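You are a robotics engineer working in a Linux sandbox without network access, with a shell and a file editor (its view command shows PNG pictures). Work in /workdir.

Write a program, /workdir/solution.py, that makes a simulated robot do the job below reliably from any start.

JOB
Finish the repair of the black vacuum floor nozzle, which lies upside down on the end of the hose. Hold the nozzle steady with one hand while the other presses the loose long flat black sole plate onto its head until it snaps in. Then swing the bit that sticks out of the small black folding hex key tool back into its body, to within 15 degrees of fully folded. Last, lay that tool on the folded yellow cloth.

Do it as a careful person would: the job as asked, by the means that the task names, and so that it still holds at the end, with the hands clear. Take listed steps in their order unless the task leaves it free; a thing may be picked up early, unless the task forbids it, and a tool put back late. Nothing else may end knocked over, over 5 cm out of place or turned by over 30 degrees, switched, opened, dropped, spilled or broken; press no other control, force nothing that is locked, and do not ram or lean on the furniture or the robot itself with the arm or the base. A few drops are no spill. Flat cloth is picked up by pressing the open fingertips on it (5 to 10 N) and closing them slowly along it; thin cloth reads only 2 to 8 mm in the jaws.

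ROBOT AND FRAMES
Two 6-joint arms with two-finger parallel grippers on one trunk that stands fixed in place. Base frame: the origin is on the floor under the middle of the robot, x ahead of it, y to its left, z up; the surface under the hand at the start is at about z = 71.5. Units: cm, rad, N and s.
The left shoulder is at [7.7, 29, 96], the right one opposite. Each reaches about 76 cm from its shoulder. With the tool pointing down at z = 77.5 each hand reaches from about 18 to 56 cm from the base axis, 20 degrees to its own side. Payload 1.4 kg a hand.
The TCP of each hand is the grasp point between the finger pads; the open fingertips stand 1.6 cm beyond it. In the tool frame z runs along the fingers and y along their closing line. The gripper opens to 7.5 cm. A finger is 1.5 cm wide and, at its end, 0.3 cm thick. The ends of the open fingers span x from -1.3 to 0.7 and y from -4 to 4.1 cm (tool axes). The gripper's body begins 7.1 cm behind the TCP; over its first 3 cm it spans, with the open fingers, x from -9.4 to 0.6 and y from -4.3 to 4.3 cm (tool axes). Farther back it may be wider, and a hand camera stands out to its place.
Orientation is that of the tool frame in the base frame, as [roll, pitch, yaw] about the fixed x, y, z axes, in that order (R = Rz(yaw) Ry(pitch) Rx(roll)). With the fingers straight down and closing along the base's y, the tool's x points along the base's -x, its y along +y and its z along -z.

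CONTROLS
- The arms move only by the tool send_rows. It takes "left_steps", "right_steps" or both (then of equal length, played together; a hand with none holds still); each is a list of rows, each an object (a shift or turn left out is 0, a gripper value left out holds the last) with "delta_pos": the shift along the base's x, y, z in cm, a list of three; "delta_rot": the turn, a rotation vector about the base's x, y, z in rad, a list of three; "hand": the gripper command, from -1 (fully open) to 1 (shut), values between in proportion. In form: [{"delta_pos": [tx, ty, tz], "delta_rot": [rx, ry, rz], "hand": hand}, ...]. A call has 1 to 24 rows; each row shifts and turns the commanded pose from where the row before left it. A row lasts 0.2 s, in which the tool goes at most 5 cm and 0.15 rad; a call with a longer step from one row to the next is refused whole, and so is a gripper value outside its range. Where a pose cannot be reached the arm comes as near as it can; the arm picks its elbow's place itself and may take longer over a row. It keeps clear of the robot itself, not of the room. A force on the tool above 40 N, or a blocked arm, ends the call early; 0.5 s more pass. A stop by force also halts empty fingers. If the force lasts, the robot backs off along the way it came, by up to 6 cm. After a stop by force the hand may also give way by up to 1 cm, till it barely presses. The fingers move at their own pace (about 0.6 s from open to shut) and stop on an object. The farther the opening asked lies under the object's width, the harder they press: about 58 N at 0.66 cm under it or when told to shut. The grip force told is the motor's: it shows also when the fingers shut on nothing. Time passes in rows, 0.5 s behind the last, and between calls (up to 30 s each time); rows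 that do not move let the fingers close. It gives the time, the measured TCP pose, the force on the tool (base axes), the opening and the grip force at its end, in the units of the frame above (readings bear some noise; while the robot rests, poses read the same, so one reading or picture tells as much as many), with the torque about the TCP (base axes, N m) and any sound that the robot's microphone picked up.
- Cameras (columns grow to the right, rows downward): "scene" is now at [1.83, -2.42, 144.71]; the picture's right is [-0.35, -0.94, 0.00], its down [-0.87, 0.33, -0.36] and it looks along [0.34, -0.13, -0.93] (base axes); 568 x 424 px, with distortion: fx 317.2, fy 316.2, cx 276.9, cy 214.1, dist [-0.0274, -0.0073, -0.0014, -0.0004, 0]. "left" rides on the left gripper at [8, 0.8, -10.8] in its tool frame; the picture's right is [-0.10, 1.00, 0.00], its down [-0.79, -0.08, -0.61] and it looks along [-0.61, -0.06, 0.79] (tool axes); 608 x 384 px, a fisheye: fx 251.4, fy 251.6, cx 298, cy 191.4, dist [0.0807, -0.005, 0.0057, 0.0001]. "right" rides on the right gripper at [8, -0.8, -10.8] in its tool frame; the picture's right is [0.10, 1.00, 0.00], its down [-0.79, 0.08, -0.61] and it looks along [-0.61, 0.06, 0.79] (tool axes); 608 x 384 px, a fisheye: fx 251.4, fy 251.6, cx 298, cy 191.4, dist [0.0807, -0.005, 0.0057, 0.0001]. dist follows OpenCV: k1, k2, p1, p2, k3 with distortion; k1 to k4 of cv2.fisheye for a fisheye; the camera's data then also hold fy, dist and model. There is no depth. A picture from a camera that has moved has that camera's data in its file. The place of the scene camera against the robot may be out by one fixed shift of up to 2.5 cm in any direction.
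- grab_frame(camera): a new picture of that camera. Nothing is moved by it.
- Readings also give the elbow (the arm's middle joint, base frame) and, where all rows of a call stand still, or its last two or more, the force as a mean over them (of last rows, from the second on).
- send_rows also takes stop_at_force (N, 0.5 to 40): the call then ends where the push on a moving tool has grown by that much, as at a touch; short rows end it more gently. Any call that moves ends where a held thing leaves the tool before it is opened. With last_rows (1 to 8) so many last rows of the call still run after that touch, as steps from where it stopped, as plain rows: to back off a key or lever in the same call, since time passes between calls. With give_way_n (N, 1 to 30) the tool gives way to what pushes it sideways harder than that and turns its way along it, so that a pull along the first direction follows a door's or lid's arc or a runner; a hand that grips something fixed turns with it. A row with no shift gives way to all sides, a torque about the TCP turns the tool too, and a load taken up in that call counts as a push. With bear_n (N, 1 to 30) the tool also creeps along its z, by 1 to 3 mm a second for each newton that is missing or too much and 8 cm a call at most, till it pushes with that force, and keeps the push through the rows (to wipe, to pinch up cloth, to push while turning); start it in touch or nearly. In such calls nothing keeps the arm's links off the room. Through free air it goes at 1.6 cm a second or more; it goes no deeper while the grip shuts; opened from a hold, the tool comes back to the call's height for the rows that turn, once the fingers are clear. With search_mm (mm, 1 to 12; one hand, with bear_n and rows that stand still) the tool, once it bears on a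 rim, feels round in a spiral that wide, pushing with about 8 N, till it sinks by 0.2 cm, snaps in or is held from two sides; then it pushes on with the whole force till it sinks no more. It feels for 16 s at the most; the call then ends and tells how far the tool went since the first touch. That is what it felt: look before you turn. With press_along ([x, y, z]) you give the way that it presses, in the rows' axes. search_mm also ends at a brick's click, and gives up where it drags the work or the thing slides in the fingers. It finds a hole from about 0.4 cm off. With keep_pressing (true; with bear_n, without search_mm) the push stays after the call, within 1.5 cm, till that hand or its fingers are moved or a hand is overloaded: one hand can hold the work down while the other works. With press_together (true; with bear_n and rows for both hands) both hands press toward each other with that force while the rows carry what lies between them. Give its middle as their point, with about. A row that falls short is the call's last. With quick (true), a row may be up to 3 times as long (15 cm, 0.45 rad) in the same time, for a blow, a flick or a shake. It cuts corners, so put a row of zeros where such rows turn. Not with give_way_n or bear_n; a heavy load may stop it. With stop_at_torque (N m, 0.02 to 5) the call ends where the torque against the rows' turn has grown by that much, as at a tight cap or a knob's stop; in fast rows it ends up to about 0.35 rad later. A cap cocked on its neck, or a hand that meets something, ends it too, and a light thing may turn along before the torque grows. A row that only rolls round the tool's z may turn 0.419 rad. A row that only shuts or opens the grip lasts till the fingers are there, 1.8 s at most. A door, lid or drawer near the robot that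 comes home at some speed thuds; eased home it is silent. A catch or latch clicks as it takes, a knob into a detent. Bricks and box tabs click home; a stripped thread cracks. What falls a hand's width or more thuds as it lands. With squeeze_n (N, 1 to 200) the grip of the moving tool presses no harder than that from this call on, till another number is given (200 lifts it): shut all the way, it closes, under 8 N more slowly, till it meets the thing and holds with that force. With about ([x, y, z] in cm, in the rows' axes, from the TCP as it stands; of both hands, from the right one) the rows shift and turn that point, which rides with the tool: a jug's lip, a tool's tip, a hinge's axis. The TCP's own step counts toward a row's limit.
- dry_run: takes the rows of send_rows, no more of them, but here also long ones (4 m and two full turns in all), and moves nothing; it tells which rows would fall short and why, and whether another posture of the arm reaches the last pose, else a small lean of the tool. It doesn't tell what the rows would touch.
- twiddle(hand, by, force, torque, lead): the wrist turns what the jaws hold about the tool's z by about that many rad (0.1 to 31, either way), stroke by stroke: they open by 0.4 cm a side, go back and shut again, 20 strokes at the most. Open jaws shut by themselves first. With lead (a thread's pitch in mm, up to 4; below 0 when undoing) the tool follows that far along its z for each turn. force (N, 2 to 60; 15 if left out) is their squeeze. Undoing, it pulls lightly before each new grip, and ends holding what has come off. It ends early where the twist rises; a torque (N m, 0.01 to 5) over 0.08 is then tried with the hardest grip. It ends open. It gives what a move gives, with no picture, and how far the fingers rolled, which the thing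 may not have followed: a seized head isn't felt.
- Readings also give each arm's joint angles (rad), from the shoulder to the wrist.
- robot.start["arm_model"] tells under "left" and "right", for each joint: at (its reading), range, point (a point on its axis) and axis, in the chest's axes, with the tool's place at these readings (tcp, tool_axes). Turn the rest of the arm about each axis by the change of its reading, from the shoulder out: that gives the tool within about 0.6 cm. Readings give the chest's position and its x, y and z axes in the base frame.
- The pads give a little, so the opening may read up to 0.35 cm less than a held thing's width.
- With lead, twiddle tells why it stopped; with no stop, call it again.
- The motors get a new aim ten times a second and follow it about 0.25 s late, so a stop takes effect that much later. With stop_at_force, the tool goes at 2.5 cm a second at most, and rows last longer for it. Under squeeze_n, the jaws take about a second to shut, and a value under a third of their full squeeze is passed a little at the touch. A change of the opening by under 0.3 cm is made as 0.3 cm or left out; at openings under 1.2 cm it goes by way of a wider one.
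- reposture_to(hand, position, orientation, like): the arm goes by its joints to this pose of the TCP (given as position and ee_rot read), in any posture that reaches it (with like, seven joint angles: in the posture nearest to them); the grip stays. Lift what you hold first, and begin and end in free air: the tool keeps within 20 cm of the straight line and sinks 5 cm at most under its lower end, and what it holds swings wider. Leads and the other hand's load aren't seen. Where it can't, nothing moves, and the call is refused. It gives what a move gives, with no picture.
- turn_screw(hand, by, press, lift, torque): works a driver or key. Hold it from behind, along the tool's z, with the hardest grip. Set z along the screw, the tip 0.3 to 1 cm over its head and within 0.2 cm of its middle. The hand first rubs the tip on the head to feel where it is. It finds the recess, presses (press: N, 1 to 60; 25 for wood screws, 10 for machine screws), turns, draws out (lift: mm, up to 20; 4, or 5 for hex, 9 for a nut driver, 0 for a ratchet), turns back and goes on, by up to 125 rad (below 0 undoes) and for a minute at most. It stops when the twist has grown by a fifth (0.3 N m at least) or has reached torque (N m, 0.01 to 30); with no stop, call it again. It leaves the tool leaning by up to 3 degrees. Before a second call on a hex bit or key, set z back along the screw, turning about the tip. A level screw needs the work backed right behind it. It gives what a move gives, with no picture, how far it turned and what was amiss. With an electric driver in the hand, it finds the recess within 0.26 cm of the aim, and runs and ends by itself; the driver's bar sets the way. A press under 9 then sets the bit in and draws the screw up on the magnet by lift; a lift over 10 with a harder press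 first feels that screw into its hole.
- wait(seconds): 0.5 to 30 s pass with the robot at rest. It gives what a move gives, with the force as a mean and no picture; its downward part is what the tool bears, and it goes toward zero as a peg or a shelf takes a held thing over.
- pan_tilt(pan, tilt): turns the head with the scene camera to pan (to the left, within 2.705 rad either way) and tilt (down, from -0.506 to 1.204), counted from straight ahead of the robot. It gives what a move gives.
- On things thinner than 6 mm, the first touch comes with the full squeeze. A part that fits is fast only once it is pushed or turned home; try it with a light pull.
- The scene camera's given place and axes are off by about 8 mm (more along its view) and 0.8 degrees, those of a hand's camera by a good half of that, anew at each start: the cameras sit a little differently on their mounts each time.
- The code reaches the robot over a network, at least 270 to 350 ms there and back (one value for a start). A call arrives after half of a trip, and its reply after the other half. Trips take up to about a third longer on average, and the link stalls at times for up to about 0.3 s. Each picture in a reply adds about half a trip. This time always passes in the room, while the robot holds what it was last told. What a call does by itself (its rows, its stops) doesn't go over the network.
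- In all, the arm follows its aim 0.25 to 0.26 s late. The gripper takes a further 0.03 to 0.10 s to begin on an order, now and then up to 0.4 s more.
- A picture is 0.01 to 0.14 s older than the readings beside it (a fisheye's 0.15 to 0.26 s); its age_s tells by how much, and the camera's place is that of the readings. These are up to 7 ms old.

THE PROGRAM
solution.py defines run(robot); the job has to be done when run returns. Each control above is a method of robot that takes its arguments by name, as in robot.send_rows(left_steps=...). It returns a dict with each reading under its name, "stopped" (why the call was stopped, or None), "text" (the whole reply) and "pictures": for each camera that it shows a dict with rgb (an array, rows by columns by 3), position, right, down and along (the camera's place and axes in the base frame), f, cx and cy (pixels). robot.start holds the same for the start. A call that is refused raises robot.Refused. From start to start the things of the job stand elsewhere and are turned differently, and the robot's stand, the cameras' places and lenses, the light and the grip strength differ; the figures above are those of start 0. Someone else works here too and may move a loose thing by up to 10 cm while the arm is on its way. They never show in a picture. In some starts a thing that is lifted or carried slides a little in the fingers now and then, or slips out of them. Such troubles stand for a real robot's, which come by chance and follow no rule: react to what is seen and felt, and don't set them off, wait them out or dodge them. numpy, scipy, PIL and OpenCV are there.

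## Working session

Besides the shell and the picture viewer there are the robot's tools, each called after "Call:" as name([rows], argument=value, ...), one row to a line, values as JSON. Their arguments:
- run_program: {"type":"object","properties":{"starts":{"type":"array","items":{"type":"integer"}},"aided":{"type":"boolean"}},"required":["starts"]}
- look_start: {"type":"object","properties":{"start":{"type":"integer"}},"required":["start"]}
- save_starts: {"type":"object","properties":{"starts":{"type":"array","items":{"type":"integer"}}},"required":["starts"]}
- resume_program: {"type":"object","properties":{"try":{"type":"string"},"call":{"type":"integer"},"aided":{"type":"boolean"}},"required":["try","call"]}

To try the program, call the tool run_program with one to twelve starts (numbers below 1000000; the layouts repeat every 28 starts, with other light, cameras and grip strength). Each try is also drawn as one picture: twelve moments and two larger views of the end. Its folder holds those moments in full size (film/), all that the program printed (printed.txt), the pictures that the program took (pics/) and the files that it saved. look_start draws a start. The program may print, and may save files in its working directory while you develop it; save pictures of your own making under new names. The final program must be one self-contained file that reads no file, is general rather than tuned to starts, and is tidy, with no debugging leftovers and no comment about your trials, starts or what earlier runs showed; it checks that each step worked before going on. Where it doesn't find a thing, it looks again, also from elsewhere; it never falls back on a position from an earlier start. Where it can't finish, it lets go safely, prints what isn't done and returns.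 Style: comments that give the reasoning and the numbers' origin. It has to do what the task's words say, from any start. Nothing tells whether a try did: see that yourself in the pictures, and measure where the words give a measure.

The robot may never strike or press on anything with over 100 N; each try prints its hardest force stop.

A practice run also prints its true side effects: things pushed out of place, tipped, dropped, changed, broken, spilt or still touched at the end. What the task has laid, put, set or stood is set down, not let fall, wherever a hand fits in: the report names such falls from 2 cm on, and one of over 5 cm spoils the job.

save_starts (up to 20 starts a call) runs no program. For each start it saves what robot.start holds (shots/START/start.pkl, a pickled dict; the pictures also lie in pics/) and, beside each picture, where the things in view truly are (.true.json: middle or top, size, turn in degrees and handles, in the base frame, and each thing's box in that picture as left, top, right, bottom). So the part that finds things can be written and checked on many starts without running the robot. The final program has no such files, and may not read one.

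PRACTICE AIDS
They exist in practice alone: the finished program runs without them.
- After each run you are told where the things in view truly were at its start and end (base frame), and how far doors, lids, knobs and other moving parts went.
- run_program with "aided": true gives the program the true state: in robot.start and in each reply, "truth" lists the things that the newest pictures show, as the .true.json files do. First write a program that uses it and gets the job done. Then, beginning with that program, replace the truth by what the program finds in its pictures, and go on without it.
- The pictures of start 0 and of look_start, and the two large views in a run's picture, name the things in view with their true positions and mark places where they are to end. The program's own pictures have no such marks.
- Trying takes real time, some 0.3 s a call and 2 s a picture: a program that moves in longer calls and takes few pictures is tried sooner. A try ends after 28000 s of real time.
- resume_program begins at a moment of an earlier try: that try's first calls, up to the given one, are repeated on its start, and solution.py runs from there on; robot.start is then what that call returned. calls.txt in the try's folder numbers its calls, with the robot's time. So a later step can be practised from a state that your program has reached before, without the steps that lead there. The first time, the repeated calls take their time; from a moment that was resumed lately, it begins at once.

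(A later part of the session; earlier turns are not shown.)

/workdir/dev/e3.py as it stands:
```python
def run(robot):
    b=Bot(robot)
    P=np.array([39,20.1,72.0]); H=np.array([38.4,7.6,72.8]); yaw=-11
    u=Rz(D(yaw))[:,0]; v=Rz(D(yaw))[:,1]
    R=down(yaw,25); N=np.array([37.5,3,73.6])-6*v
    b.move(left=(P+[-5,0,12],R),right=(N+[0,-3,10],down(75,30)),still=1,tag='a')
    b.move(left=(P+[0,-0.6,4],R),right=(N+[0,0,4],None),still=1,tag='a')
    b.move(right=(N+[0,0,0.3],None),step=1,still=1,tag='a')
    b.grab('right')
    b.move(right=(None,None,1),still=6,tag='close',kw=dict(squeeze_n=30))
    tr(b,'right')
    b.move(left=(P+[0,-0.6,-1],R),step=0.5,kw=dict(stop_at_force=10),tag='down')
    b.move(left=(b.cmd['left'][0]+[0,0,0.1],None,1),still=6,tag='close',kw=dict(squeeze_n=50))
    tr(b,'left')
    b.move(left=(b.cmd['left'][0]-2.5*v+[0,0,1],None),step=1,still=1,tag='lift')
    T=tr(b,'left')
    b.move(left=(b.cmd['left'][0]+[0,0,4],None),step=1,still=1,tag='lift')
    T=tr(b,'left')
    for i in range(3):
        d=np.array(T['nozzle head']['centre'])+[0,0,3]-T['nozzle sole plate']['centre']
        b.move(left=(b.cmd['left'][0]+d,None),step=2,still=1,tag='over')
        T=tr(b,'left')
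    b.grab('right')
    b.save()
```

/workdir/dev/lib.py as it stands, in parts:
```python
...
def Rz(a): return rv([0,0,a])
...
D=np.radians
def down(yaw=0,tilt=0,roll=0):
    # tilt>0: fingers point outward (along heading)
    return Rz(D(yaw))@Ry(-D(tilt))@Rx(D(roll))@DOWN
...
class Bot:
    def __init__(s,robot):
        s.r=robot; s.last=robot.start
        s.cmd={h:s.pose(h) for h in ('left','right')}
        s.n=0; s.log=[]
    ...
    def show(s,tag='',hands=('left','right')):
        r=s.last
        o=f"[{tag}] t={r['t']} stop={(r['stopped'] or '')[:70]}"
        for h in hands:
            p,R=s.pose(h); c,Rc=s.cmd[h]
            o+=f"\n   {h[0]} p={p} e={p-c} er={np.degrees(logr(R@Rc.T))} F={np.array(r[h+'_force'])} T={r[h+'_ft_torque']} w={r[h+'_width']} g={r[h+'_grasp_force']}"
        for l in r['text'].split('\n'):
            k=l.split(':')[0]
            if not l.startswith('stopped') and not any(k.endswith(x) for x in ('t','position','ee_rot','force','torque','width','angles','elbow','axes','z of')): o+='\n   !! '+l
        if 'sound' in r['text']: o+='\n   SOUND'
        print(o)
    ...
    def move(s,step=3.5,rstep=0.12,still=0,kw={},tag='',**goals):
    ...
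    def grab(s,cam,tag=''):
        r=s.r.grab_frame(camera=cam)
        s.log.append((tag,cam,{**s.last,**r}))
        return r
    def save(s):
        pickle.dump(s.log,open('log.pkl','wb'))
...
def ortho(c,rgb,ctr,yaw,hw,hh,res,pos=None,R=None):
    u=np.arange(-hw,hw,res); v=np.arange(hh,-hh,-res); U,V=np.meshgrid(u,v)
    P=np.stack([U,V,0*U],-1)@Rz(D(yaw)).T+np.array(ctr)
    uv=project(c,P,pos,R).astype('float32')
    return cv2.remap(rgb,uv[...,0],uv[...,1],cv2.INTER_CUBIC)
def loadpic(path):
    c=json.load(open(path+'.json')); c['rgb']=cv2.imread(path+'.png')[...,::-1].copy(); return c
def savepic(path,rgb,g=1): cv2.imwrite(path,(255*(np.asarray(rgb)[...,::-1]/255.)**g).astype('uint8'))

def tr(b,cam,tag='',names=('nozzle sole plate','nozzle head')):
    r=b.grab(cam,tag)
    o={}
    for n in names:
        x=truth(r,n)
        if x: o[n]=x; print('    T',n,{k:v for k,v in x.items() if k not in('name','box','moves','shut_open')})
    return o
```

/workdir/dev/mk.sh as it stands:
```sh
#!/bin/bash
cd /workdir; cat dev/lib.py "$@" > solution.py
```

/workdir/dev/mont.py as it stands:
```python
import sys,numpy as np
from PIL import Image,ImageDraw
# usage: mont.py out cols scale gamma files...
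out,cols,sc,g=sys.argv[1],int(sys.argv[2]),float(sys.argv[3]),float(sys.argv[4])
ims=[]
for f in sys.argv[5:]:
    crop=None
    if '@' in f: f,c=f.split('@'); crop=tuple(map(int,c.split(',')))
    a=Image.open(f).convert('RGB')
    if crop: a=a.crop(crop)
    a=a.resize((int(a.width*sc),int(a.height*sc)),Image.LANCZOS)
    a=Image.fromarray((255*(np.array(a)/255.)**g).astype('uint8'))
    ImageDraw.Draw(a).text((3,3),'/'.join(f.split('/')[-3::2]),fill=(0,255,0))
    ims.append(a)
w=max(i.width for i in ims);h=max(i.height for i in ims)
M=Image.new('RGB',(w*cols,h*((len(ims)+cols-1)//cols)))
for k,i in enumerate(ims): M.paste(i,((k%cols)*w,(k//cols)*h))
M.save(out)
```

Call:
run_program(starts=[0], aided=true)

```text
start 0: the program ran to its end; ended at 28 s after 20 calls; force stops 0; side effects: sole plate is still touched; floor nozzle is still touched; picture: runs/006_start0/film.png
truly, at the start (base frame, cm): vacuum floor nozzle middle [35.5, -1.5, 73.5], turned 150.0 degrees; nozzle head middle [38.4, 7.6, 72.8], turned to 0.0 degrees (shut -14.0, open 14.0); fold-out cross-head bit middle [53.7, -2.4, 72.5], turned to 178.0 degrees (shut 0.0, open 180.0); folding hex key tool middle [55.8, -7.2, 72.6], turned 26.0 degrees; folded cleaning cloth middle [50.0, -24.0, 72.5], turned -90.0 degrees; vacuum hose handle middle [33.4, -19.9, 73.4], turned 150.0 degrees; near nozzle wheel middle [32.9, 2.7, 74.4], turned to 0.0 degrees (shut 0.0, open 360.0); nozzle sole plate middle [39.0, 20.1, 72.0], turned -90.0 degrees; far nozzle wheel middle [41.7, 1.0, 74.4], turned to 0.0 degrees (shut 0.0, open 360.0); hand vacuum switch middle [58.9, 25.0, 86.4], turned to -11.0 degrees (shut -11.0, open 11.0); hand vacuum dust cup middle [50.4, 25.8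, 76.8], turned -95.0 degrees; dust cup release button middle [58.8, 22.4, 82.6], slid to -0.0 (shut 0.0, open 0.3); fan speed knob middle [53.0, 39.4, 97.5], turned to 0.0 degrees (shut 0.0, open 100.0); clear-handled screwdriver middle [46.8, 31.1, 72.0], turned -99.0 degrees; steel parts dish middle [65.0, -32.5, 72.3], turned -86.0 degrees; fan front grille middle [54.5, 45.2, 87.0], turned -91.0 degrees
truly, at the end (base frame, cm): vacuum floor nozzle middle [35.8, -1.6, 73.5], turned 150.0 degrees; nozzle head middle [38.7, 7.5, 72.8], turned to -0.0 degrees (shut -14.0, open 14.0); fold-out cross-head bit middle [53.7, -2.4, 72.5], turned to 178.0 degrees (shut 0.0, open 180.0); folding hex key tool middle [55.8, -7.2, 72.6], turned 26.0 degrees; folded cleaning cloth middle [50.0, -24.0, 72.5], turned -90.0 degrees; nozzle sole plate middle [38.6, 7.5, 75.7], turned -90.0 degrees; far nozzle wheel middle [42.0, 0.9, 74.4], turned to -0.0 degrees (shut 0.0, open 360.0); near nozzle wheel middle [33.2, 2.7, 74.4], turned to -0.0 degrees (shut 0.0, open 360.0); vacuum hose handle middle [33.6, -19.9, 73.4], turned 150.0 degrees; three millimetre hex key middle [55.7, -4.9, 72.6], turned to 0.0 degrees (shut 0.0, open 180.0); six millimetre hex key middle [57.2, -8.8, 72.7], turned to 0.0 degrees (shut 0.0, open 180.0); hand vacuum dust cup middle [50.4, 25.8, 76.8], turned -95.0 degrees; clear-handled screwdriver middle [46.8, 31.1, 72.0], turned -99.0 degrees; dust cup release button middle [58.8, 22.4, 82.6], slid to -0.0 (shut 0.0, open 0.3); hand vacuum switch middle [58.9, 25.0, 86.4], turned to -11.0 degrees (shut -11.0, open 11.0); silver hand vacuum middle [66.6, 24.3, 79.7], turned -95.0 degrees
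truly, parts that move: nozzle head turns from -14 (shut) to 14 (open) degrees: 0 at the start, 0 to 0 on the way, -0 at the end; fold-out cross-head bit turns from 0 (shut) to 180 (open) degrees: 178 at the start, 178 to 178 on the way, 178 at the end; near nozzle wheel turns from 0 (shut) to 360 (open) degrees: 0 at the start, 0 to 0 on the way, -0 at the end; far nozzle wheel turns from 0 (shut) to 360 (open) degrees: 0 at the start, 0 to 0 on the way, -0 at the end; hand vacuum switch turns from -11 (shut) to 11 (open) degrees: -11 at the start, -11 to -11 on the way, -11 at the end; dust cup release button slides from 0 (shut) to 3 (open) mm: -0 at the start, -0 to -0 on the way, -0 at the end; fan speed knob turns from 0 (shut) to 100 (open) degrees: 0 at the start, 0 to 0 on the way, 0 at the end; six millimetre hex key turns from 0 (shut) to 180 (open) degrees: 0 at the start, 0 to 0 on the way, 0 at the end
as much
   l p=[38.99 19.49 73.68] e=[0. 0. 0.] er=[0. 0. 0.] F=[0.2 0.3 1.4] T=[-0.01, 0.09, -0.07] w=7.5 g=0.1
[close] t=16.2 stop=
   l p=[39.02 19.53 73.69] e=[ 0.03  0.04 -0.09] er=[-0.1   0.02 -0.05] F=[-0.2 -1.   0.1] T=[0.04, -0.01, -0.02] w=5.52 g=46.0
    T nozzle sole plate {'centre': [39.0, 20.2, 72.0], 'size': [10.4, 26.8, 1.0], 'yaw': -90.0, 'tilt': 0, 'foot_top_z': [71.5, 72.5]}
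    T nozzle head {'centre': [38.7, 7.5, 72.8], 'axis': [0.98, -0.2, 0.0], 'pivot': [37.8, 3.0, 73.5], 'now': -0.0}
[lift] t=18.4 stop=
   l p=[38.   17.31 73.96] e=[-0.51  0.27 -0.82] er=[ 0.13  1.2  -0.16] F=[ 0.   1.5 -3.2] T=[-0.05, -0.06, -0.04] w=5.52 g=46.1
    T nozzle sole plate {'centre': [38.0, 18.2, 72.2], 'size': [10.4, 26.8, 1.0], 'yaw': -90.0, 'tilt': 1, 'foot_top_z': [71.5, 73.0]}
    T nozzle head {'centre': [38.7, 7.5, 72.8], 'axis': [0.98, -0.2, 0.0], 'pivot': [37.8, 3.0, 73.5], 'now': -0.0}
[lift] t=20.8 stop=
   l p=[37.95 17.24 77.89] e=[-0.56  0.2  -0.89] er=[ 0.05  1.1  -0.19] F=[ 0.1  0.2 -2.4] T=[-0.06, 0.01, -0.05] w=5.52 g=46.7
    T nozzle sole plate {'centre': [38.0, 18.0, 76.1], 'size': [10.4, 26.8, 1.0], 'yaw': -90.0, 'tilt': 1, 'foot_top_z': [75.4, 76.8]}
    T nozzle head {'centre': [38.7, 7.5, 72.8], 'axis': [0.98, -0.2, 0.0], 'pivot': [37.8, 3.0, 73.5], 'now': -0.0}
[over] t=23.5 stop=
   l p=[39.15  6.68 78.3 ] e=[-0.06  0.14 -0.18] er=[-0.31  0.35 -0.17] F=[-2.3  2.8  0. ] T=[-0.04, -0.01, -0.02] w=5.52 g=46.4
    T nozzle sole plate {'centre': [39.5, 7.8, 76.5], 'size': [10.4, 26.8, 1.0], 'yaw': -90.0, 'tilt': 1, 'foot_top_z': [75.8, 77.2]}
    T nozzle head {'centre': [38.7, 7.5, 72.8], 'axis': [0.98, -0.2, 0.0], 'pivot': [37.8, 3.0, 73.5], 'now': -0.0}
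[over] t=25.3 stop=
   l p=[38.58  6.03 77.95] e=[ 0.17 -0.21  0.17] er=[-0.52  0.1  -0.25] F=[ 0.1 -0.9  0.6] T=[0.0, 0.07, -0.02] w=5.52 g=46.2
    T nozzle sole plate {'centre': [39.0, 7.2, 76.1], 'size': [10.4, 26.8, 1.0], 'yaw': -90.0, 'tilt': 1, 'foot_top_z': [75.3, 76.9]}
    T nozzle head {'centre': [38.7, 7.5, 72.8], 'axis': [0.98, -0.2, 0.0], 'pivot': [37.8, 3.0, 73.5], 'now': -0.0}
[over] t=27.1 stop=
   l p=[38.25  6.3  77.51] e=[ 0.14 -0.24  0.03] er=[-0.31  0.35 -0.17] F=[0.6 1.1 1.6] T=[0.01, 0.0, -0.05] w=5.52 g=46.2
    T nozzle sole plate {'centre': [38.6, 7.5, 75.7], 'size': [10.4, 26.8, 1.0], 'yaw': -90.0, 'tilt': 1, 'foot_top_z': [75.0, 76.4]}
    T nozzle head {'centre': [38.7, 7.5, 72.8], 'axis': [0.98, -0.2, 0.0], 'pivot': [37.8, 3.0, 73.5], 'now': -0.0}
```

```bash
cd /workdir; R=$(ls -d runs/* | tail -1); echo $R; cat $R/printed.txt | head -32; python3 dev/mont.py view/a.png 3 1 0.65 $(ls $R/pics/*.png | grep -v 000_ | tail -9)
```

```text
runs/006_start0
[a] t=3.3 stop=
   l p=[34.17 19.97 84.27] e=[ 0.17 -0.13  0.27] er=[ 0.06 -0.11 -0.05] F=[-1.9 -0.3  0.1] T=[0.0, -0.01, 0.07] w=7.5 g=0.1
   r p=[36.56 -6.2  83.96] e=[ 0.2  -0.31  0.36] er=[ 0.14 -0.22 -0.58] F=[-3.2 -1.9  2.9] T=[-0.07, 0.06, -0.02] w=7.5 g=0.0
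[a] t=5.0 stop=
   l p=[38.76 19.67 76.31] e=[-0.24  0.17  0.31] er=[0.35 0.01 0.07] F=[-2.3  1.5  0.9] T=[0.05, 0.03, 0.05] w=7.5 g=0.1
   r p=[36.41 -3.26 77.74] e=[ 0.05 -0.37  0.14] er=[0.21 0.03 0.14] F=[-2.  -1.2  1.1] T=[-0.04, 0.05, 0.05] w=7.5 g=0.2
[a] t=6.8 stop=
   r p=[36.61 -2.86 74.36] e=[0.25 0.03 0.46] er=[ 0.53 -0.32  0.1 ] F=[-0.1  0.   1.3] T=[-0.02, 0.07, 0.04] w=7.5 g=0.1
[close] t=11.0 stop=
   r p=[36.5  -2.88 74.28] e=[0.14 0.01 0.38] er=[ 0.36 -0.28  0.1 ] F=[-0.6 -0.2  1.5] T=[0.0, 0.1, 0.06] w=3.89 g=28.9
    T nozzle sole plate {'centre': [39.0, 20.1, 72.0], 'size': [10.4, 26.8, 1.0], 'yaw': -90.0, 'tilt': 0, 'foot_top_z': [71.5, 72.5]}
    T nozzle head {'centre': [38.7, 7.5, 72.8], 'axis': [0.98, -0.2, 0.0], 'pivot': [37.8, 3.0, 73.5], 'now': -0.0}
[down] t=14.0 stop=stopped in row 8 (left hand): the force on the tool changed by as much
   l p=[38.99 19.49 73.68] e=[0. 0. 0.] er=[0. 0. 0.] F=[0.2 0.3 1.4] T=[-0.01, 0.09, -0.07] w=7.5 g=0.1
[close] t=16.2 stop=
   l p=[39.02 19.53 73.69] e=[ 0.03  0.04 -0.09] er=[-0.1   0.02 -0.05] F=[-0.2 -1.   0.1] T=[0.04, -0.01, -0.02] w=5.52 g=46.0
    T nozzle sole plate {'centre': [39.0, 20.2, 72.0], 'size': [10.4, 26.8, 1.0], 'yaw': -90.0, 'tilt': 0, 'foot_top_z': [71.5, 72.5]}
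    T nozzle head {'centre': [38.7, 7.5, 72.8], 'axis': [0.98, -0.2, 0.0], 'pivot': [37.8, 3.0, 73.5], 'now': -0.0}
[lift] t=18.4 stop=
   l p=[38.   17.31 73.96] e=[-0.51  0.27 -0.82] er=[ 0.13  1.2  -0.16] F=[ 0.   1.5 -3.2] T=[-0.05, -0.06, -0.04] w=5.52 g=46.1
    T nozzle sole plate {'centre': [38.0, 18.2, 72.2], 'size': [10.4, 26.8, 1.0], 'yaw': -90.0, 'tilt': 1, 'foot_top_z': [71.5, 73.0]}
    T nozzle head {'centre': [38.7, 7.5, 72.8], 'axis': [0.98, -0.2, 0.0], 'pivot': [37.8, 3.0, 73.5], 'now': -0.0}
[lift] t=20.8 stop=
   l p=[37.95 17.24 77.89] e=[-0.56  0.2  -0.89] er=[ 0.05  1.1  -0.19] F=[ 0.1  0.2 -2.4] T=[-0.06, 0.01, -0.05] w=5.52 g=46.7
    T nozzle sole plate {'centre': [38.0, 18.0, 76.1], 'size': [10.4, 26.8, 1.0], 'yaw': -90.0, 'tilt': 1, 'foot_top_z': [75.4, 76.8]}
    T nozzle head {'centre': [38.7, 7.5, 72.8], 'axis': [0.98, -0.2, 0.0], 'pivot': [37.8, 3.0, 73.5], 'now': -0.0}
[over] t=23.5 stop=
   l p=[39.15  6.68 78.3 ] e=[-0.06  0.14 -0.18] er=[-0.31  0.35 -0.17] F=[-2.3  2.8  0. ] T=[-0.04, -0.01, -0.02] w=5.52 g=46.4
    T nozzle sole plate {'centre': [39.5, 7.8, 76.5], 'size': [10.4, 26.8, 1.0], 'yaw': -90.0, 'tilt': 1, 'foot_top_z': [75.8, 77.2]}
    T nozzle head {'centre': [38.7, 7.5, 72.8], 'axis': [0.98, -0.2, 0.0], 'pivot': [37.8, 3.0, 73.5], 'now': -0.0}
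[over] t=25.3 stop=
   l p=[38.58  6.03 77.95] e=[ 0.17 -0.21  0.17] er=[-0.52  0.1  -0.25] F=[ 0.1 -0.9  0.6] T=[0.0, 0.07, -0.02] w=5.52 g=46.2
```

View /workdir/view/a.png

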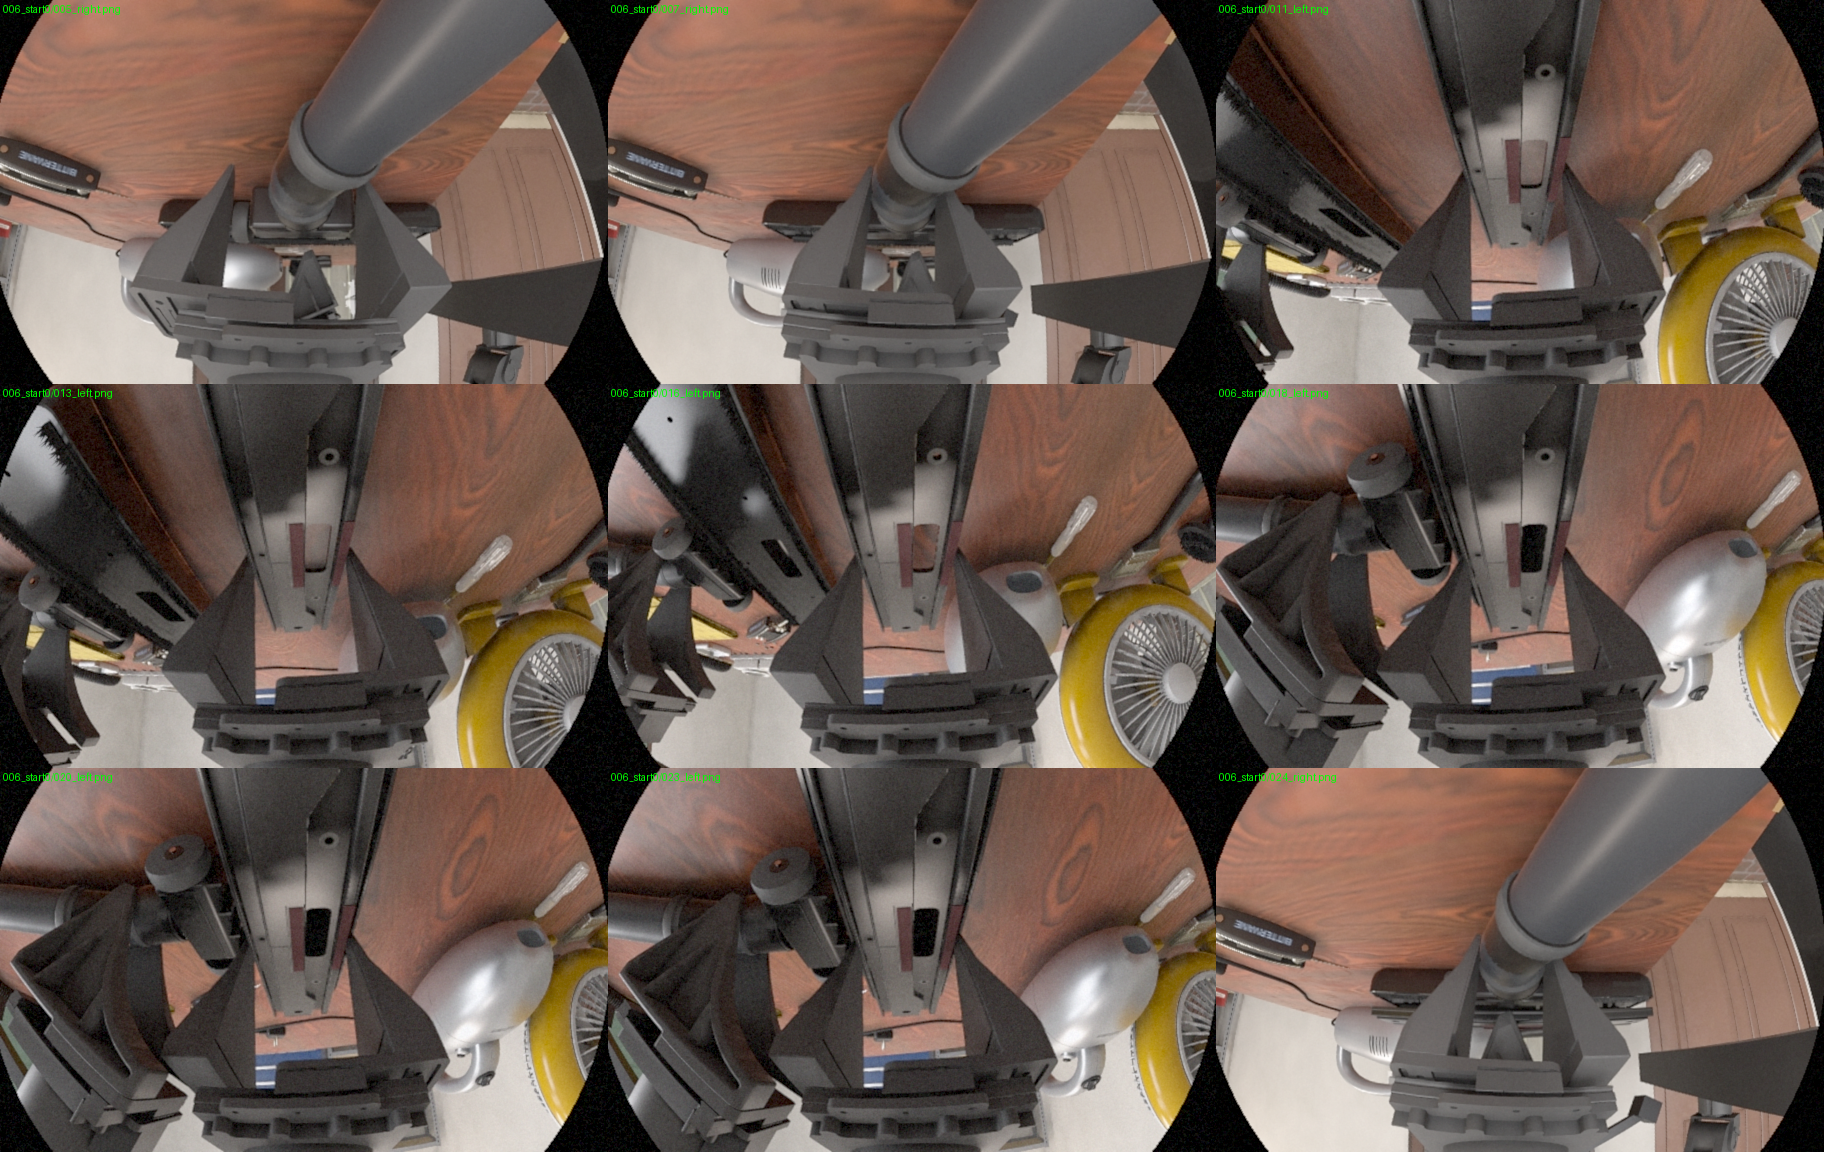

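```bash
cd /workdir; python3 - <<'E'
s=open('/workdir/dev/lib.py').read()
s=s.replace("s.r=robot; s.last=robot.start\n","s.r=robot; s.last=robot.start if 'left_position' in robot.start else robot.wait(seconds=0.5)\n")
s=s.replace("print('    T',n,{k:v for k,v in x.items() if k not in('name','box','moves','shut_open')})","print('    T',n[-10:],*[v for k,v in x.items() if k not in('name','box','moves','shut_open','size')])")
s=s.replace(" T={r[h+'_ft_torque']}","")
open('/workdir/dev/lib.py','w').write(s)
E
cat > dev/e4.py <<'E'
def run(robot):
    b=Bot(robot)
    b.move(left=(b.cmd['left'][0]+[0,0,-4],None),step=0.4,kw=dict(stop_at_force=6),tag='down')
    tr(b,'left');b.grab('right')
    for f in (5,10,20,30):
        b.move(left=(None,None),still=8,kw=dict(bear_n=f,press_along=[0,0,-1]),tag='bear%d'%f)
        tr(b,'left')
    b.grab('right')
    b.save()
E
dev/mk.sh dev/e4.py
```

```text
(no output)
```

Call:
resume_program(try="006_start0", call=20, aided=true)

```text
start 0: the program ran to its end; ended at 38 s after 12 calls; force stops 0; side effects: sole plate is still touched; floor nozzle is still touched; nozzle head is still touched; picture: runs/007_start0/film.png
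truly, at the start (base frame, cm): vacuum floor nozzle middle [35.5, -1.5, 73.5], turned 150.0 degrees; nozzle head middle [38.4, 7.6, 72.8], turned to 0.0 degrees (shut -14.0, open 14.0); fold-out cross-head bit middle [53.7, -2.4, 72.5], turned to 178.0 degrees (shut 0.0, open 180.0); folding hex key tool middle [55.8, -7.2, 72.6], turned 26.0 degrees; folded cleaning cloth middle [50.0, -24.0, 72.5], turned -90.0 degrees; vacuum hose handle middle [33.4, -19.9, 73.4], turned 150.0 degrees; near nozzle wheel middle [32.9, 2.7, 74.4], turned to 0.0 degrees (shut 0.0, open 360.0); nozzle sole plate middle [39.0, 20.1, 72.0], turned -90.0 degrees; far nozzle wheel middle [41.7, 1.0, 74.4], turned to 0.0 degrees (shut 0.0, open 360.0); hand vacuum switch middle [58.9, 25.0, 86.4], turned to -11.0 degrees (shut -11.0, open 11.0); hand vacuum dust cup middle [50.4, 25.8, 76.8], turned -95.0 degrees; dust cup release button middle [58.8, 22.4, 82.6], slid to -0.0 (shut 0.0, open 0.3); fan speed knob middle [53.0, 39.4, 97.5], turned to 0.0 degrees (shut 0.0, open 100.0); clear-handled screwdriver middle [46.8, 31.1, 72.0], turned -99.0 degrees; steel parts dish middle [65.0, -32.5, 72.3], turned -86.0 degrees; fan front grille middle [54.5, 45.2, 87.0], turned -91.0 degrees
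truly, at the end (base frame, cm): vacuum floor nozzle middle [35.8, -1.6, 73.5], turned 150.0 degrees; nozzle head middle [38.7, 7.5, 72.8], turned to -0.0 degrees (shut -14.0, open 14.0); fold-out cross-head bit middle [53.7, -2.4, 72.5], turned to 178.0 degrees (shut 0.0, open 180.0); folding hex key tool middle [55.8, -7.2, 72.6], turned 26.0 degrees; folded cleaning cloth middle [50.0, -24.0, 72.5], turned -90.0 degrees; nozzle sole plate middle [38.6, 7.5, 75.1], turned -90.0 degrees; far nozzle wheel middle [42.0, 0.9, 74.4], turned to -0.0 degrees (shut 0.0, open 360.0); near nozzle wheel middle [33.2, 2.7, 74.4], turned to -0.0 degrees (shut 0.0, open 360.0); vacuum hose handle middle [33.6, -19.9, 73.4], turned 150.0 degrees; three millimetre hex key middle [55.7, -4.9, 72.6], turned to 0.0 degrees (shut 0.0, open 180.0); six millimetre hex key middle [57.2, -8.8, 72.7], turned to 0.0 degrees (shut 0.0, open 180.0); hand vacuum dust cup middle [50.4, 25.8, 76.8], turned -95.0 degrees; clear-handled screwdriver middle [46.8, 31.1, 72.0], turned -99.0 degrees; dust cup release button middle [58.8, 22.4, 82.6], slid to -0.0 (shut 0.0, open 0.3); hand vacuum switch middle [58.9, 25.0, 86.4], turned to -11.0 degrees (shut -11.0, open 11.0); silver hand vacuum middle [66.6, 24.3, 79.7], turned -95.0 degrees
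truly, parts that move: nozzle head turns from -14 (shut) to 14 (open) degrees: 0 at the start, 0 to 0 on the way, -0 at the end; fold-out cross-head bit turns from 0 (shut) to 180 (open) degrees: 178 at the start, 178 to 178 on the way, 178 at the end; near nozzle wheel turns from 0 (shut) to 360 (open) degrees: 0 at the start, 0 to 0 on the way, -0 at the end; far nozzle wheel turns from 0 (shut) to 360 (open) degrees: 0 at the start, 0 to 0 on the way, -0 at the end; hand vacuum switch turns from -11 (shut) to 11 (open) degrees: -11 at the start, -11 to -11 on the way, -11 at the end; dust cup release button slides from 0 (shut) to 3 (open) mm: -0 at the start, -0 to -0 on the way, -0 at the end; fan speed knob turns from 0 (shut) to 100 (open) degrees: 0 at the start, 0 to 0 on the way, 0 at the end; three millimetre hex key turns from 0 (shut) to 180 (open) degrees: 0 at the start, 0 to 0 on the way, 0 at the end
[down] t=29.6 stop=
   l p=[38.24  6.33 77.06] e=[0.02 0.   3.54] er=[-0.08 -0.16 -0.02] F=[ 1.6 -0.4  2.4] w=5.52 g=46.4
   !! left hand out of reach, approached as far as the arm can: row 3 (row 3: the arm would meet the other arm; short by 0.4 cm and 0.0 rad)
    T sole plate [38.6, 7.5, 75.3] -90.0 1 [74.6, 75.9]
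    T ozzle head [38.7, 7.5, 72.8] [0.98, -0.2, 0.0] [37.8, 3.0, 73.5] -0.0
[bear5] t=31.6 stop=
   l p=[38.26  6.37 77.05] e=[0.04 0.04 3.53] er=[-0.08 -0.16  0.09] F=[ 0.6 -0.1  2.4] w=5.52 g=46.1
   !! left hand out of reach, approached as far as the arm can: row 1 (row 1: the arm would meet the robot's body; short by 0.0 cm and 0.0 rad)
    T sole plate [38.6, 7.5, 75.2] -90.0 1 [74.6, 75.9]
    T ozzle head [38.7, 7.5, 72.8] [0.98, -0.2, 0.0] [37.8, 3.0, 73.5] -0.0
[bear10] t=33.2 stop=
   l p=[38.23  6.33 76.89] e=[0.01 0.   3.37] er=[-0.08 -0.16 -0.02] F=[0.2 0.  2.4] w=5.52 g=45.9
   !! left hand out of reach, approached as far as the arm can: row 1 (row 1: the arm would meet the robot's body; short by 0.0 cm and 0.0 rad)
    T sole plate [38.6, 7.5, 75.1] -90.0 0 [74.6, 75.6]
    T ozzle head [38.7, 7.5, 72.8] [0.98, -0.2, 0.0] [37.8, 3.0, 73.5] -0.0
[bear20] t=34.8 stop=
   l p=[38.23  6.33 76.89] e=[0.01 0.   3.37] er=[-0.08 -0.16 -0.02] F=[0.3 0.5 2.6] w=5.5 g=46.0
   !! left hand out of reach, approached as far as the arm can: row 1 (row 1: the arm would meet the robot's body; short by 0.0 cm and 0.0 rad)
    T sole plate [38.6, 7.5, 75.1] -90.0 0 [74.6, 75.6]
    T ozzle head [38.7, 7.5, 72.8] [0.98, -0.2, 0.0] [37.8, 3.0, 73.5] -0.0
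[bear30] t=36.4 stop=
   l p=[38.23  6.33 76.89] e=[0.01 0.   3.37] er=[-0.08 -0.16 -0.02] F=[1.  0.6 2.6] w=5.5 g=46.1
   !! left hand out of reach, approached as far as the arm can: row 1 (row 1: the arm would meet the robot's body; short by 0.0 cm and 0.0 rad)
    T sole plate [38.6, 7.5, 75.1] -90.0 0 [74.6, 75.6]
    T ozzle head [38.7, 7.5, 72.8] [0.98, -0.2, 0.0] [37.8, 3.0, 73.5] -0.0
```

```bash
cd /workdir
cd dev; python3 - <<'E'
from lib import *
def grid(im,hw,hh,res):
    im=im.copy()
    for x in range(-int(hw),int(hw)+1):
        if x%2==0:
            px=int((x+hw)/res); cv2.line(im,(px,0),(px,8),(0,255,0),1); cv2.putText(im,str(x),(px-8,20),0,0.35,(0,255,0))
    for y in range(-int(hh),int(hh)+1):
        if y%2==0:
            py=int((hh-y)/res); cv2.line(im,(0,py),(8,py),(0,255,0),1); cv2.putText(im,str(y),(10,py+4),0,0.35,(0,255,0))
    return im
ims=[]
for f in ['../shots/0/pics/000_scene','../runs/004_start0/pics/002_right']:
    c=loadpic(f)
    ims.append(grid(ortho(c,c['rgb'],np.array([38.4,7.6,73.6])-10*Rz(D(-11))[:,1],-11,17,17,0.04),17,17,0.04))
savepic('../view/a.png',np.hstack(ims),0.55)
E
```

```text
(no output)
```

View /workdir/view/a.png

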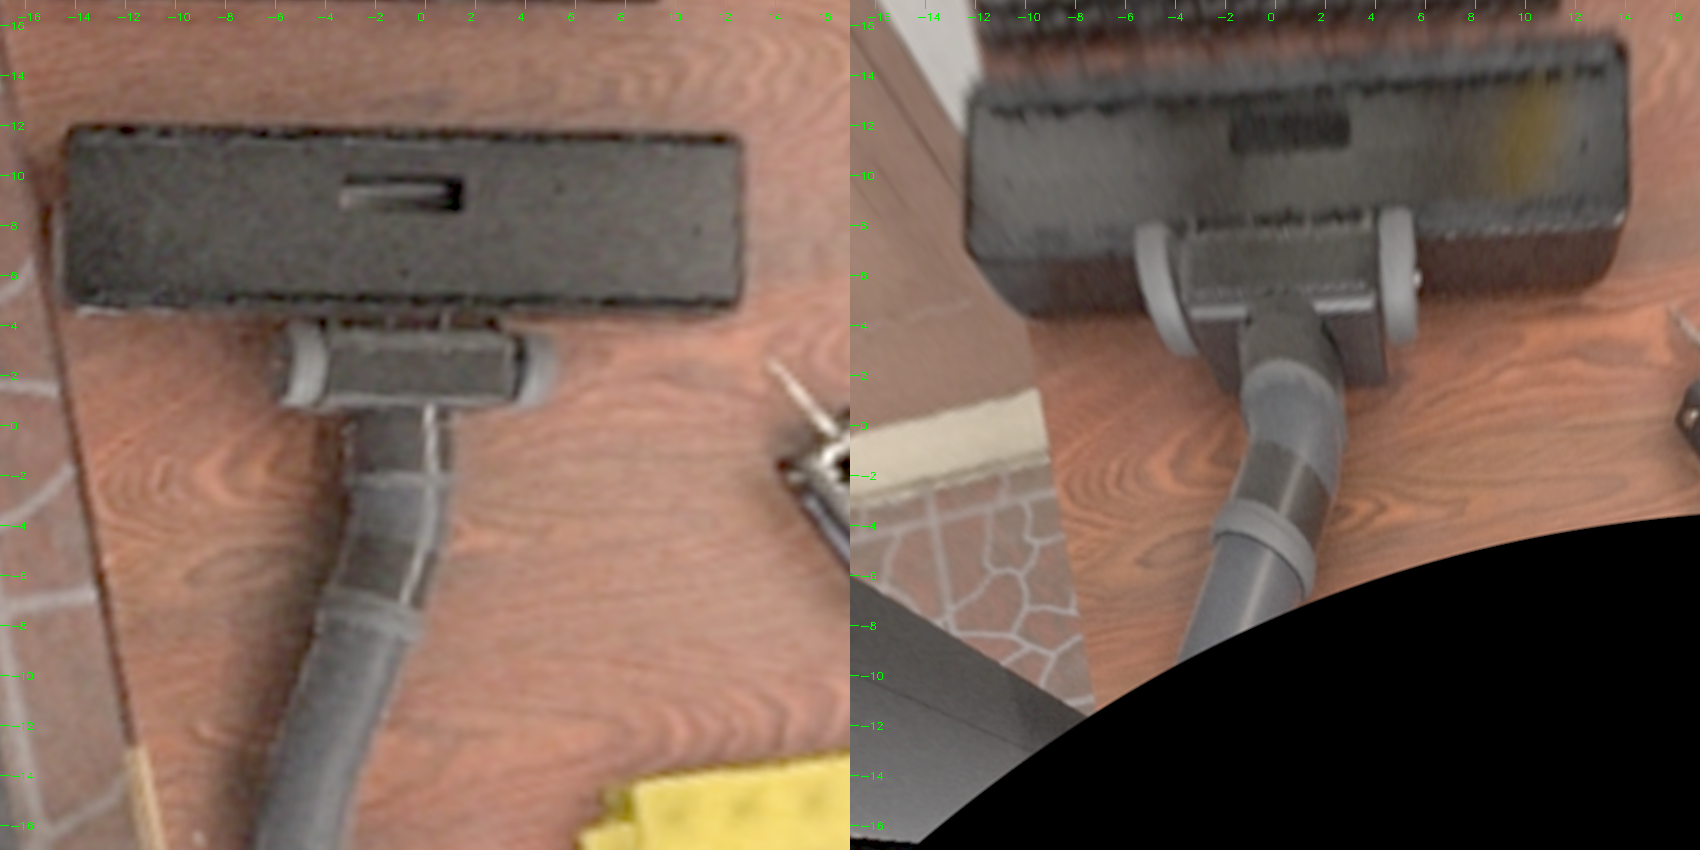

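```bash
cd /workdir
python3 - <<'E'
s=open('/workdir/dev/e3.py').read()
s=s.replace("N=np.array([37.5,3,73.6])-6*v","N=H+[0,0,0.8]-13.7*v-0.9*u").replace("down(75,30)","down(62,33)")
s=s.replace("    b.grab('right')\n    b.save()\n","""    b.move(left=(b.cmd['left'][0]+[0,0,-4],None),step=0.4,kw=dict(stop_at_force=6),tag='down')
    tr(b,'left');b.grab('right')
    for f in (5,10,20,30):
        b.move(left=(None,None),still=8,kw=dict(bear_n=f,press_along=[0,0,-1]),tag='bear%d'%f)
        tr(b,'left')
    b.grab('right')
    b.save()
""")
open('/workdir/dev/e3.py','w').write(s)
E
dev/mk.sh dev/e3.py
```

```text
(no output)
```

Call:
run_program(starts=[0], aided=true)

```text
start 0: the program ran to its end; ended at 44 s after 31 calls; force stops 0; side effects: floor nozzle is still touched; sole plate is still touched; nozzle head is still touched; picture: runs/008_start0/film.png
truly, at the start (base frame, cm): vacuum floor nozzle middle [35.5, -1.5, 73.5], turned 150.0 degrees; nozzle head middle [38.4, 7.6, 72.8], turned to 0.0 degrees (shut -14.0, open 14.0); fold-out cross-head bit middle [53.7, -2.4, 72.5], turned to 178.0 degrees (shut 0.0, open 180.0); folding hex key tool middle [55.8, -7.2, 72.6], turned 26.0 degrees; folded cleaning cloth middle [50.0, -24.0, 72.5], turned -90.0 degrees; vacuum hose handle middle [33.4, -19.9, 73.4], turned 150.0 degrees; near nozzle wheel middle [32.9, 2.7, 74.4], turned to 0.0 degrees (shut 0.0, open 360.0); nozzle sole plate middle [39.0, 20.1, 72.0], turned -90.0 degrees; far nozzle wheel middle [41.7, 1.0, 74.4], turned to 0.0 degrees (shut 0.0, open 360.0); hand vacuum switch middle [58.9, 25.0, 86.4], turned to -11.0 degrees (shut -11.0, open 11.0); hand vacuum dust cup middle [50.4, 25.8, 76.8], turned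 -95.0 degrees; dust cup release button middle [58.8, 22.4, 82.6], slid to -0.0 (shut 0.0, open 0.3); fan speed knob middle [53.0, 39.4, 97.5], turned to 0.0 degrees (shut 0.0, open 100.0); clear-handled screwdriver middle [46.8, 31.1, 72.0], turned -99.0 degrees; steel parts dish middle [65.0, -32.5, 72.3], turned -86.0 degrees; fan front grille middle [54.5, 45.2, 87.0], turned -91.0 degrees
truly, at the end (base frame, cm): vacuum floor nozzle middle [35.8, -1.9, 73.5], turned 149.0 degrees; nozzle head middle [38.8, 7.2, 72.9], turned to 1.8 degrees (shut -14.0, open 14.0); fold-out cross-head bit middle [53.7, -2.4, 72.5], turned to 178.0 degrees (shut 0.0, open 180.0); folding hex key tool middle [55.8, -7.2, 72.6], turned 26.0 degrees; folded cleaning cloth middle [50.0, -24.0, 72.5], turned -90.0 degrees; nozzle sole plate middle [39.0, 7.0, 75.0], turned -91.0 degrees; far nozzle wheel middle [42.0, 0.6, 74.3], turned to 0.0 degrees (shut 0.0, open 360.0); near nozzle wheel middle [33.2, 2.4, 74.3], turned to 0.0 degrees (shut 0.0, open 360.0); plastic chip middle [26.7, -15.1, 71.6], turned -120.0 degrees; vacuum hose handle middle [33.5, -20.2, 73.4], turned 150.0 degrees; hand vacuum dust cup middle [50.4, 25.8, 76.8], turned -95.0 degrees; clear-handled screwdriver middle [46.8, 31.1, 72.0], turned -99.0 degrees; dust cup release button middle [58.8, 22.4, 82.6], slid to -0.0 (shut 0.0, open 0.3); hand vacuum switch middle [58.9, 25.0, 86.4], turned to -11.0 degrees (shut -11.0, open 11.0); grit crumb middle [64.9, -13.2, 71.7], turned -162.0 degrees; grit crumb middle [64.6, -15.6, 71.8], turned 61.0 degrees
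truly, parts that move: nozzle head turns from -14 (shut) to 14 (open) degrees: 0 at the start, 0 to 1.8 on the way, 1.8 at the end; fold-out cross-head bit turns from 0 (shut) to 180 (open) degrees: 178 at the start, 178 to 178 on the way, 178 at the end; near nozzle wheel turns from 0 (shut) to 360 (open) degrees: 0 at the start, 0 to 0 on the way, 0 at the end; far nozzle wheel turns from 0 (shut) to 360 (open) degrees: 0 at the start, 0 to 0 on the way, 0 at the end; hand vacuum switch turns from -11 (shut) to 11 (open) degrees: -11 at the start, -11 to -11 on the way, -11 at the end; dust cup release button slides from 0 (shut) to 3 (open) mm: -0 at the start, -0 to -0 on the way, -0 at the end; fan speed knob turns from 0 (shut) to 100 (open) degrees: 0 at the start, 0 to 0 on the way, 0 at the end; two millimetre hex key turns from 0 (shut) to 180 (open) degrees: 0 at the start, 0 to 0 on the way, 0 at the end
ole plate [38.0, 18.1, 72.2] -90.0 1 [71.5, 73.0]
    T ozzle head [38.4, 7.6, 72.8] [0.98, -0.19, 0.0] [37.5, 3.0, 73.5] -0.0
[lift] t=20.8 stop=
   l p=[37.97 17.22 77.88] e=[-0.53  0.16 -0.86] er=[ 0.16  1.08 -0.14] F=[-1.2  0.2 -3.5] w=5.53 g=46.2
    T sole plate [38.0, 18.0, 76.1] -90.0 1 [75.4, 76.8]
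    T ozzle head [38.4, 7.6, 72.8] [0.98, -0.19, 0.0] [37.5, 3.0, 73.5] -0.0
[over] t=23.5 stop=
   l p=[38.86  6.65 78.38] e=[-0.04 -0.01 -0.06] er=[-0.4   0.19 -0.2 ] F=[-2.9  2.9 -0.1] w=5.53 g=45.6
    T sole plate [39.2, 7.8, 76.5] -90.0 1 [75.8, 77.2]
    T ozzle head [38.4, 7.6, 72.8] [0.98, -0.19, 0.0] [37.5, 3.0, 73.5] -0.0
[over] t=25.3 stop=
   l p=[38.29  6.28 77.89] e=[ 0.19 -0.18  0.15] er=[-0.47  0.09 -0.17] F=[ 0.9 -0.3  0.7] w=5.52 g=46.1
    T sole plate [38.7, 7.4, 76.0] -90.0 1 [75.3, 76.8]
    T ozzle head [38.4, 7.6, 72.8] [0.98, -0.19, 0.0] [37.5, 3.0, 73.5] -0.0
[over] t=27.1 stop=
   l p=[37.93  6.5  77.55] e=[ 0.13 -0.16  0.01] er=[-0.21  0.33 -0.13] F=[0.6 0.3 1.4] w=5.52 g=46.4
    T sole plate [38.3, 7.7, 75.7] -90.0 1 [75.0, 76.4]
    T ozzle head [38.4, 7.6, 72.8] [0.98, -0.19, 0.0] [37.5, 3.0, 73.5] -0.0
[down] t=29.2 stop=stopped in row 4 (left hand): the force on the tool changed by as much
   l p=[37.99  6.39 76.93] e=[0. 0. 0.] er=[0. 0. 0.] F=[0.3 0.5 0.1] w=5.52 g=45.5
    T sole plate [38.4, 7.6, 75.1] -90.0 1 [74.3, 75.9]
    T ozzle head [38.4, 7.5, 72.8] [0.98, -0.19, 0.0] [37.5, 3.0, 73.5] 0.0
[bear5] t=32.9 stop=
   l p=[38.21  6.24 76.82] e=[ 0.22 -0.15 -0.11] er=[-0.37 -0.57 -0.01] F=[-1.8  1.9  7.6] w=5.52 g=45.5
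    T sole plate [38.7, 7.4, 75.1] -90.0 2 [74.1, 76.0]
    T ozzle head [38.4, 7.5, 72.8] [0.98, -0.19, 0.0] [37.5, 3.0, 73.5] 0.1
[bear10] t=36.1 stop=
   l p=[38.2   6.21 76.73] e=[ 0.21 -0.18 -0.2 ] er=[-0.37 -0.57 -0.01] F=[-4.1  3.1 11.9] w=5.52 g=45.4
    T sole plate [38.7, 7.4, 75.0] -90.0 2 [74.1, 76.0]
    T ozzle head [38.4, 7.5, 72.9] [0.98, -0.19, 0.0] [37.5, 3.0, 73.5] 0.5
[bear20] t=39.3 stop=
   l p=[38.23  6.14 76.61] e=[ 0.24 -0.25 -0.32] er=[-0.51 -0.72 -0.17] F=[-6.5  5.3 20.5] w=5.52 g=45.5
    T sole plate [38.7, 7.3, 75.0] -90.0 2 [74.0, 76.0]
    T ozzle head [38.4, 7.5, 72.9] [0.98, -0.19, 0.0] [37.6, 2.9, 73.4] 1.7
[bear30] t=42.4 stop=
   l p=[38.56  5.92 76.48] e=[ 0.57 -0.47 -0.45] er=[-0.76 -1.2  -0.65] F=[-10.2   8.9  30.1] w=5.52 g=45.8
    T sole plate [39.0, 7.0, 75.0] -91.0 2 [74.1, 75.9]
    T ozzle head [38.8, 7.2, 72.9] [0.98, -0.2, 0.0] [37.8, 2.7, 73.4] 1.8
```

```bash
cd /workdir; cat > dev/e4.py <<'E'
def run(robot):
    b=Bot(robot)
    b.move(left=(None,None,-0.65),still=4,tag='open')
    tr(b,'left')
    b.move(left=(b.cmd['left'][0]+[0,0,4],None),step=1,still=1,tag='up')
    tr(b,'left');b.grab('right')
    b.move(left=(b.cmd['left'][0]+[0,0,0],None,1),still=4,tag='shut')
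    b.move(left=(b.cmd['left'][0]+[0,0,-6],None),step=0.5,kw=dict(stop_at_force=6),tag='down')
    tr(b,'left')
    for f in (10,20,30):
        b.move(left=(None,None),still=8,kw=dict(bear_n=f,press_along=[0,0,-1]),tag='bear%d'%f)
        tr(b,'left')
    b.move(left=(b.cmd['left'][0]+[-5,0,12],None,-1),still=1,tag='up')
    tr(b,'left');b.grab('right')
    b.save()
E
dev/mk.sh dev/e4.py; sed -n 19,23p runs/008_start0/calls.txt
```

```text
19 27.4 s grab_frame
20 29.2 s send_rows
21 29.6 s grab_frame
22 30.1 s grab_frame
23 32.9 s send_rows
```

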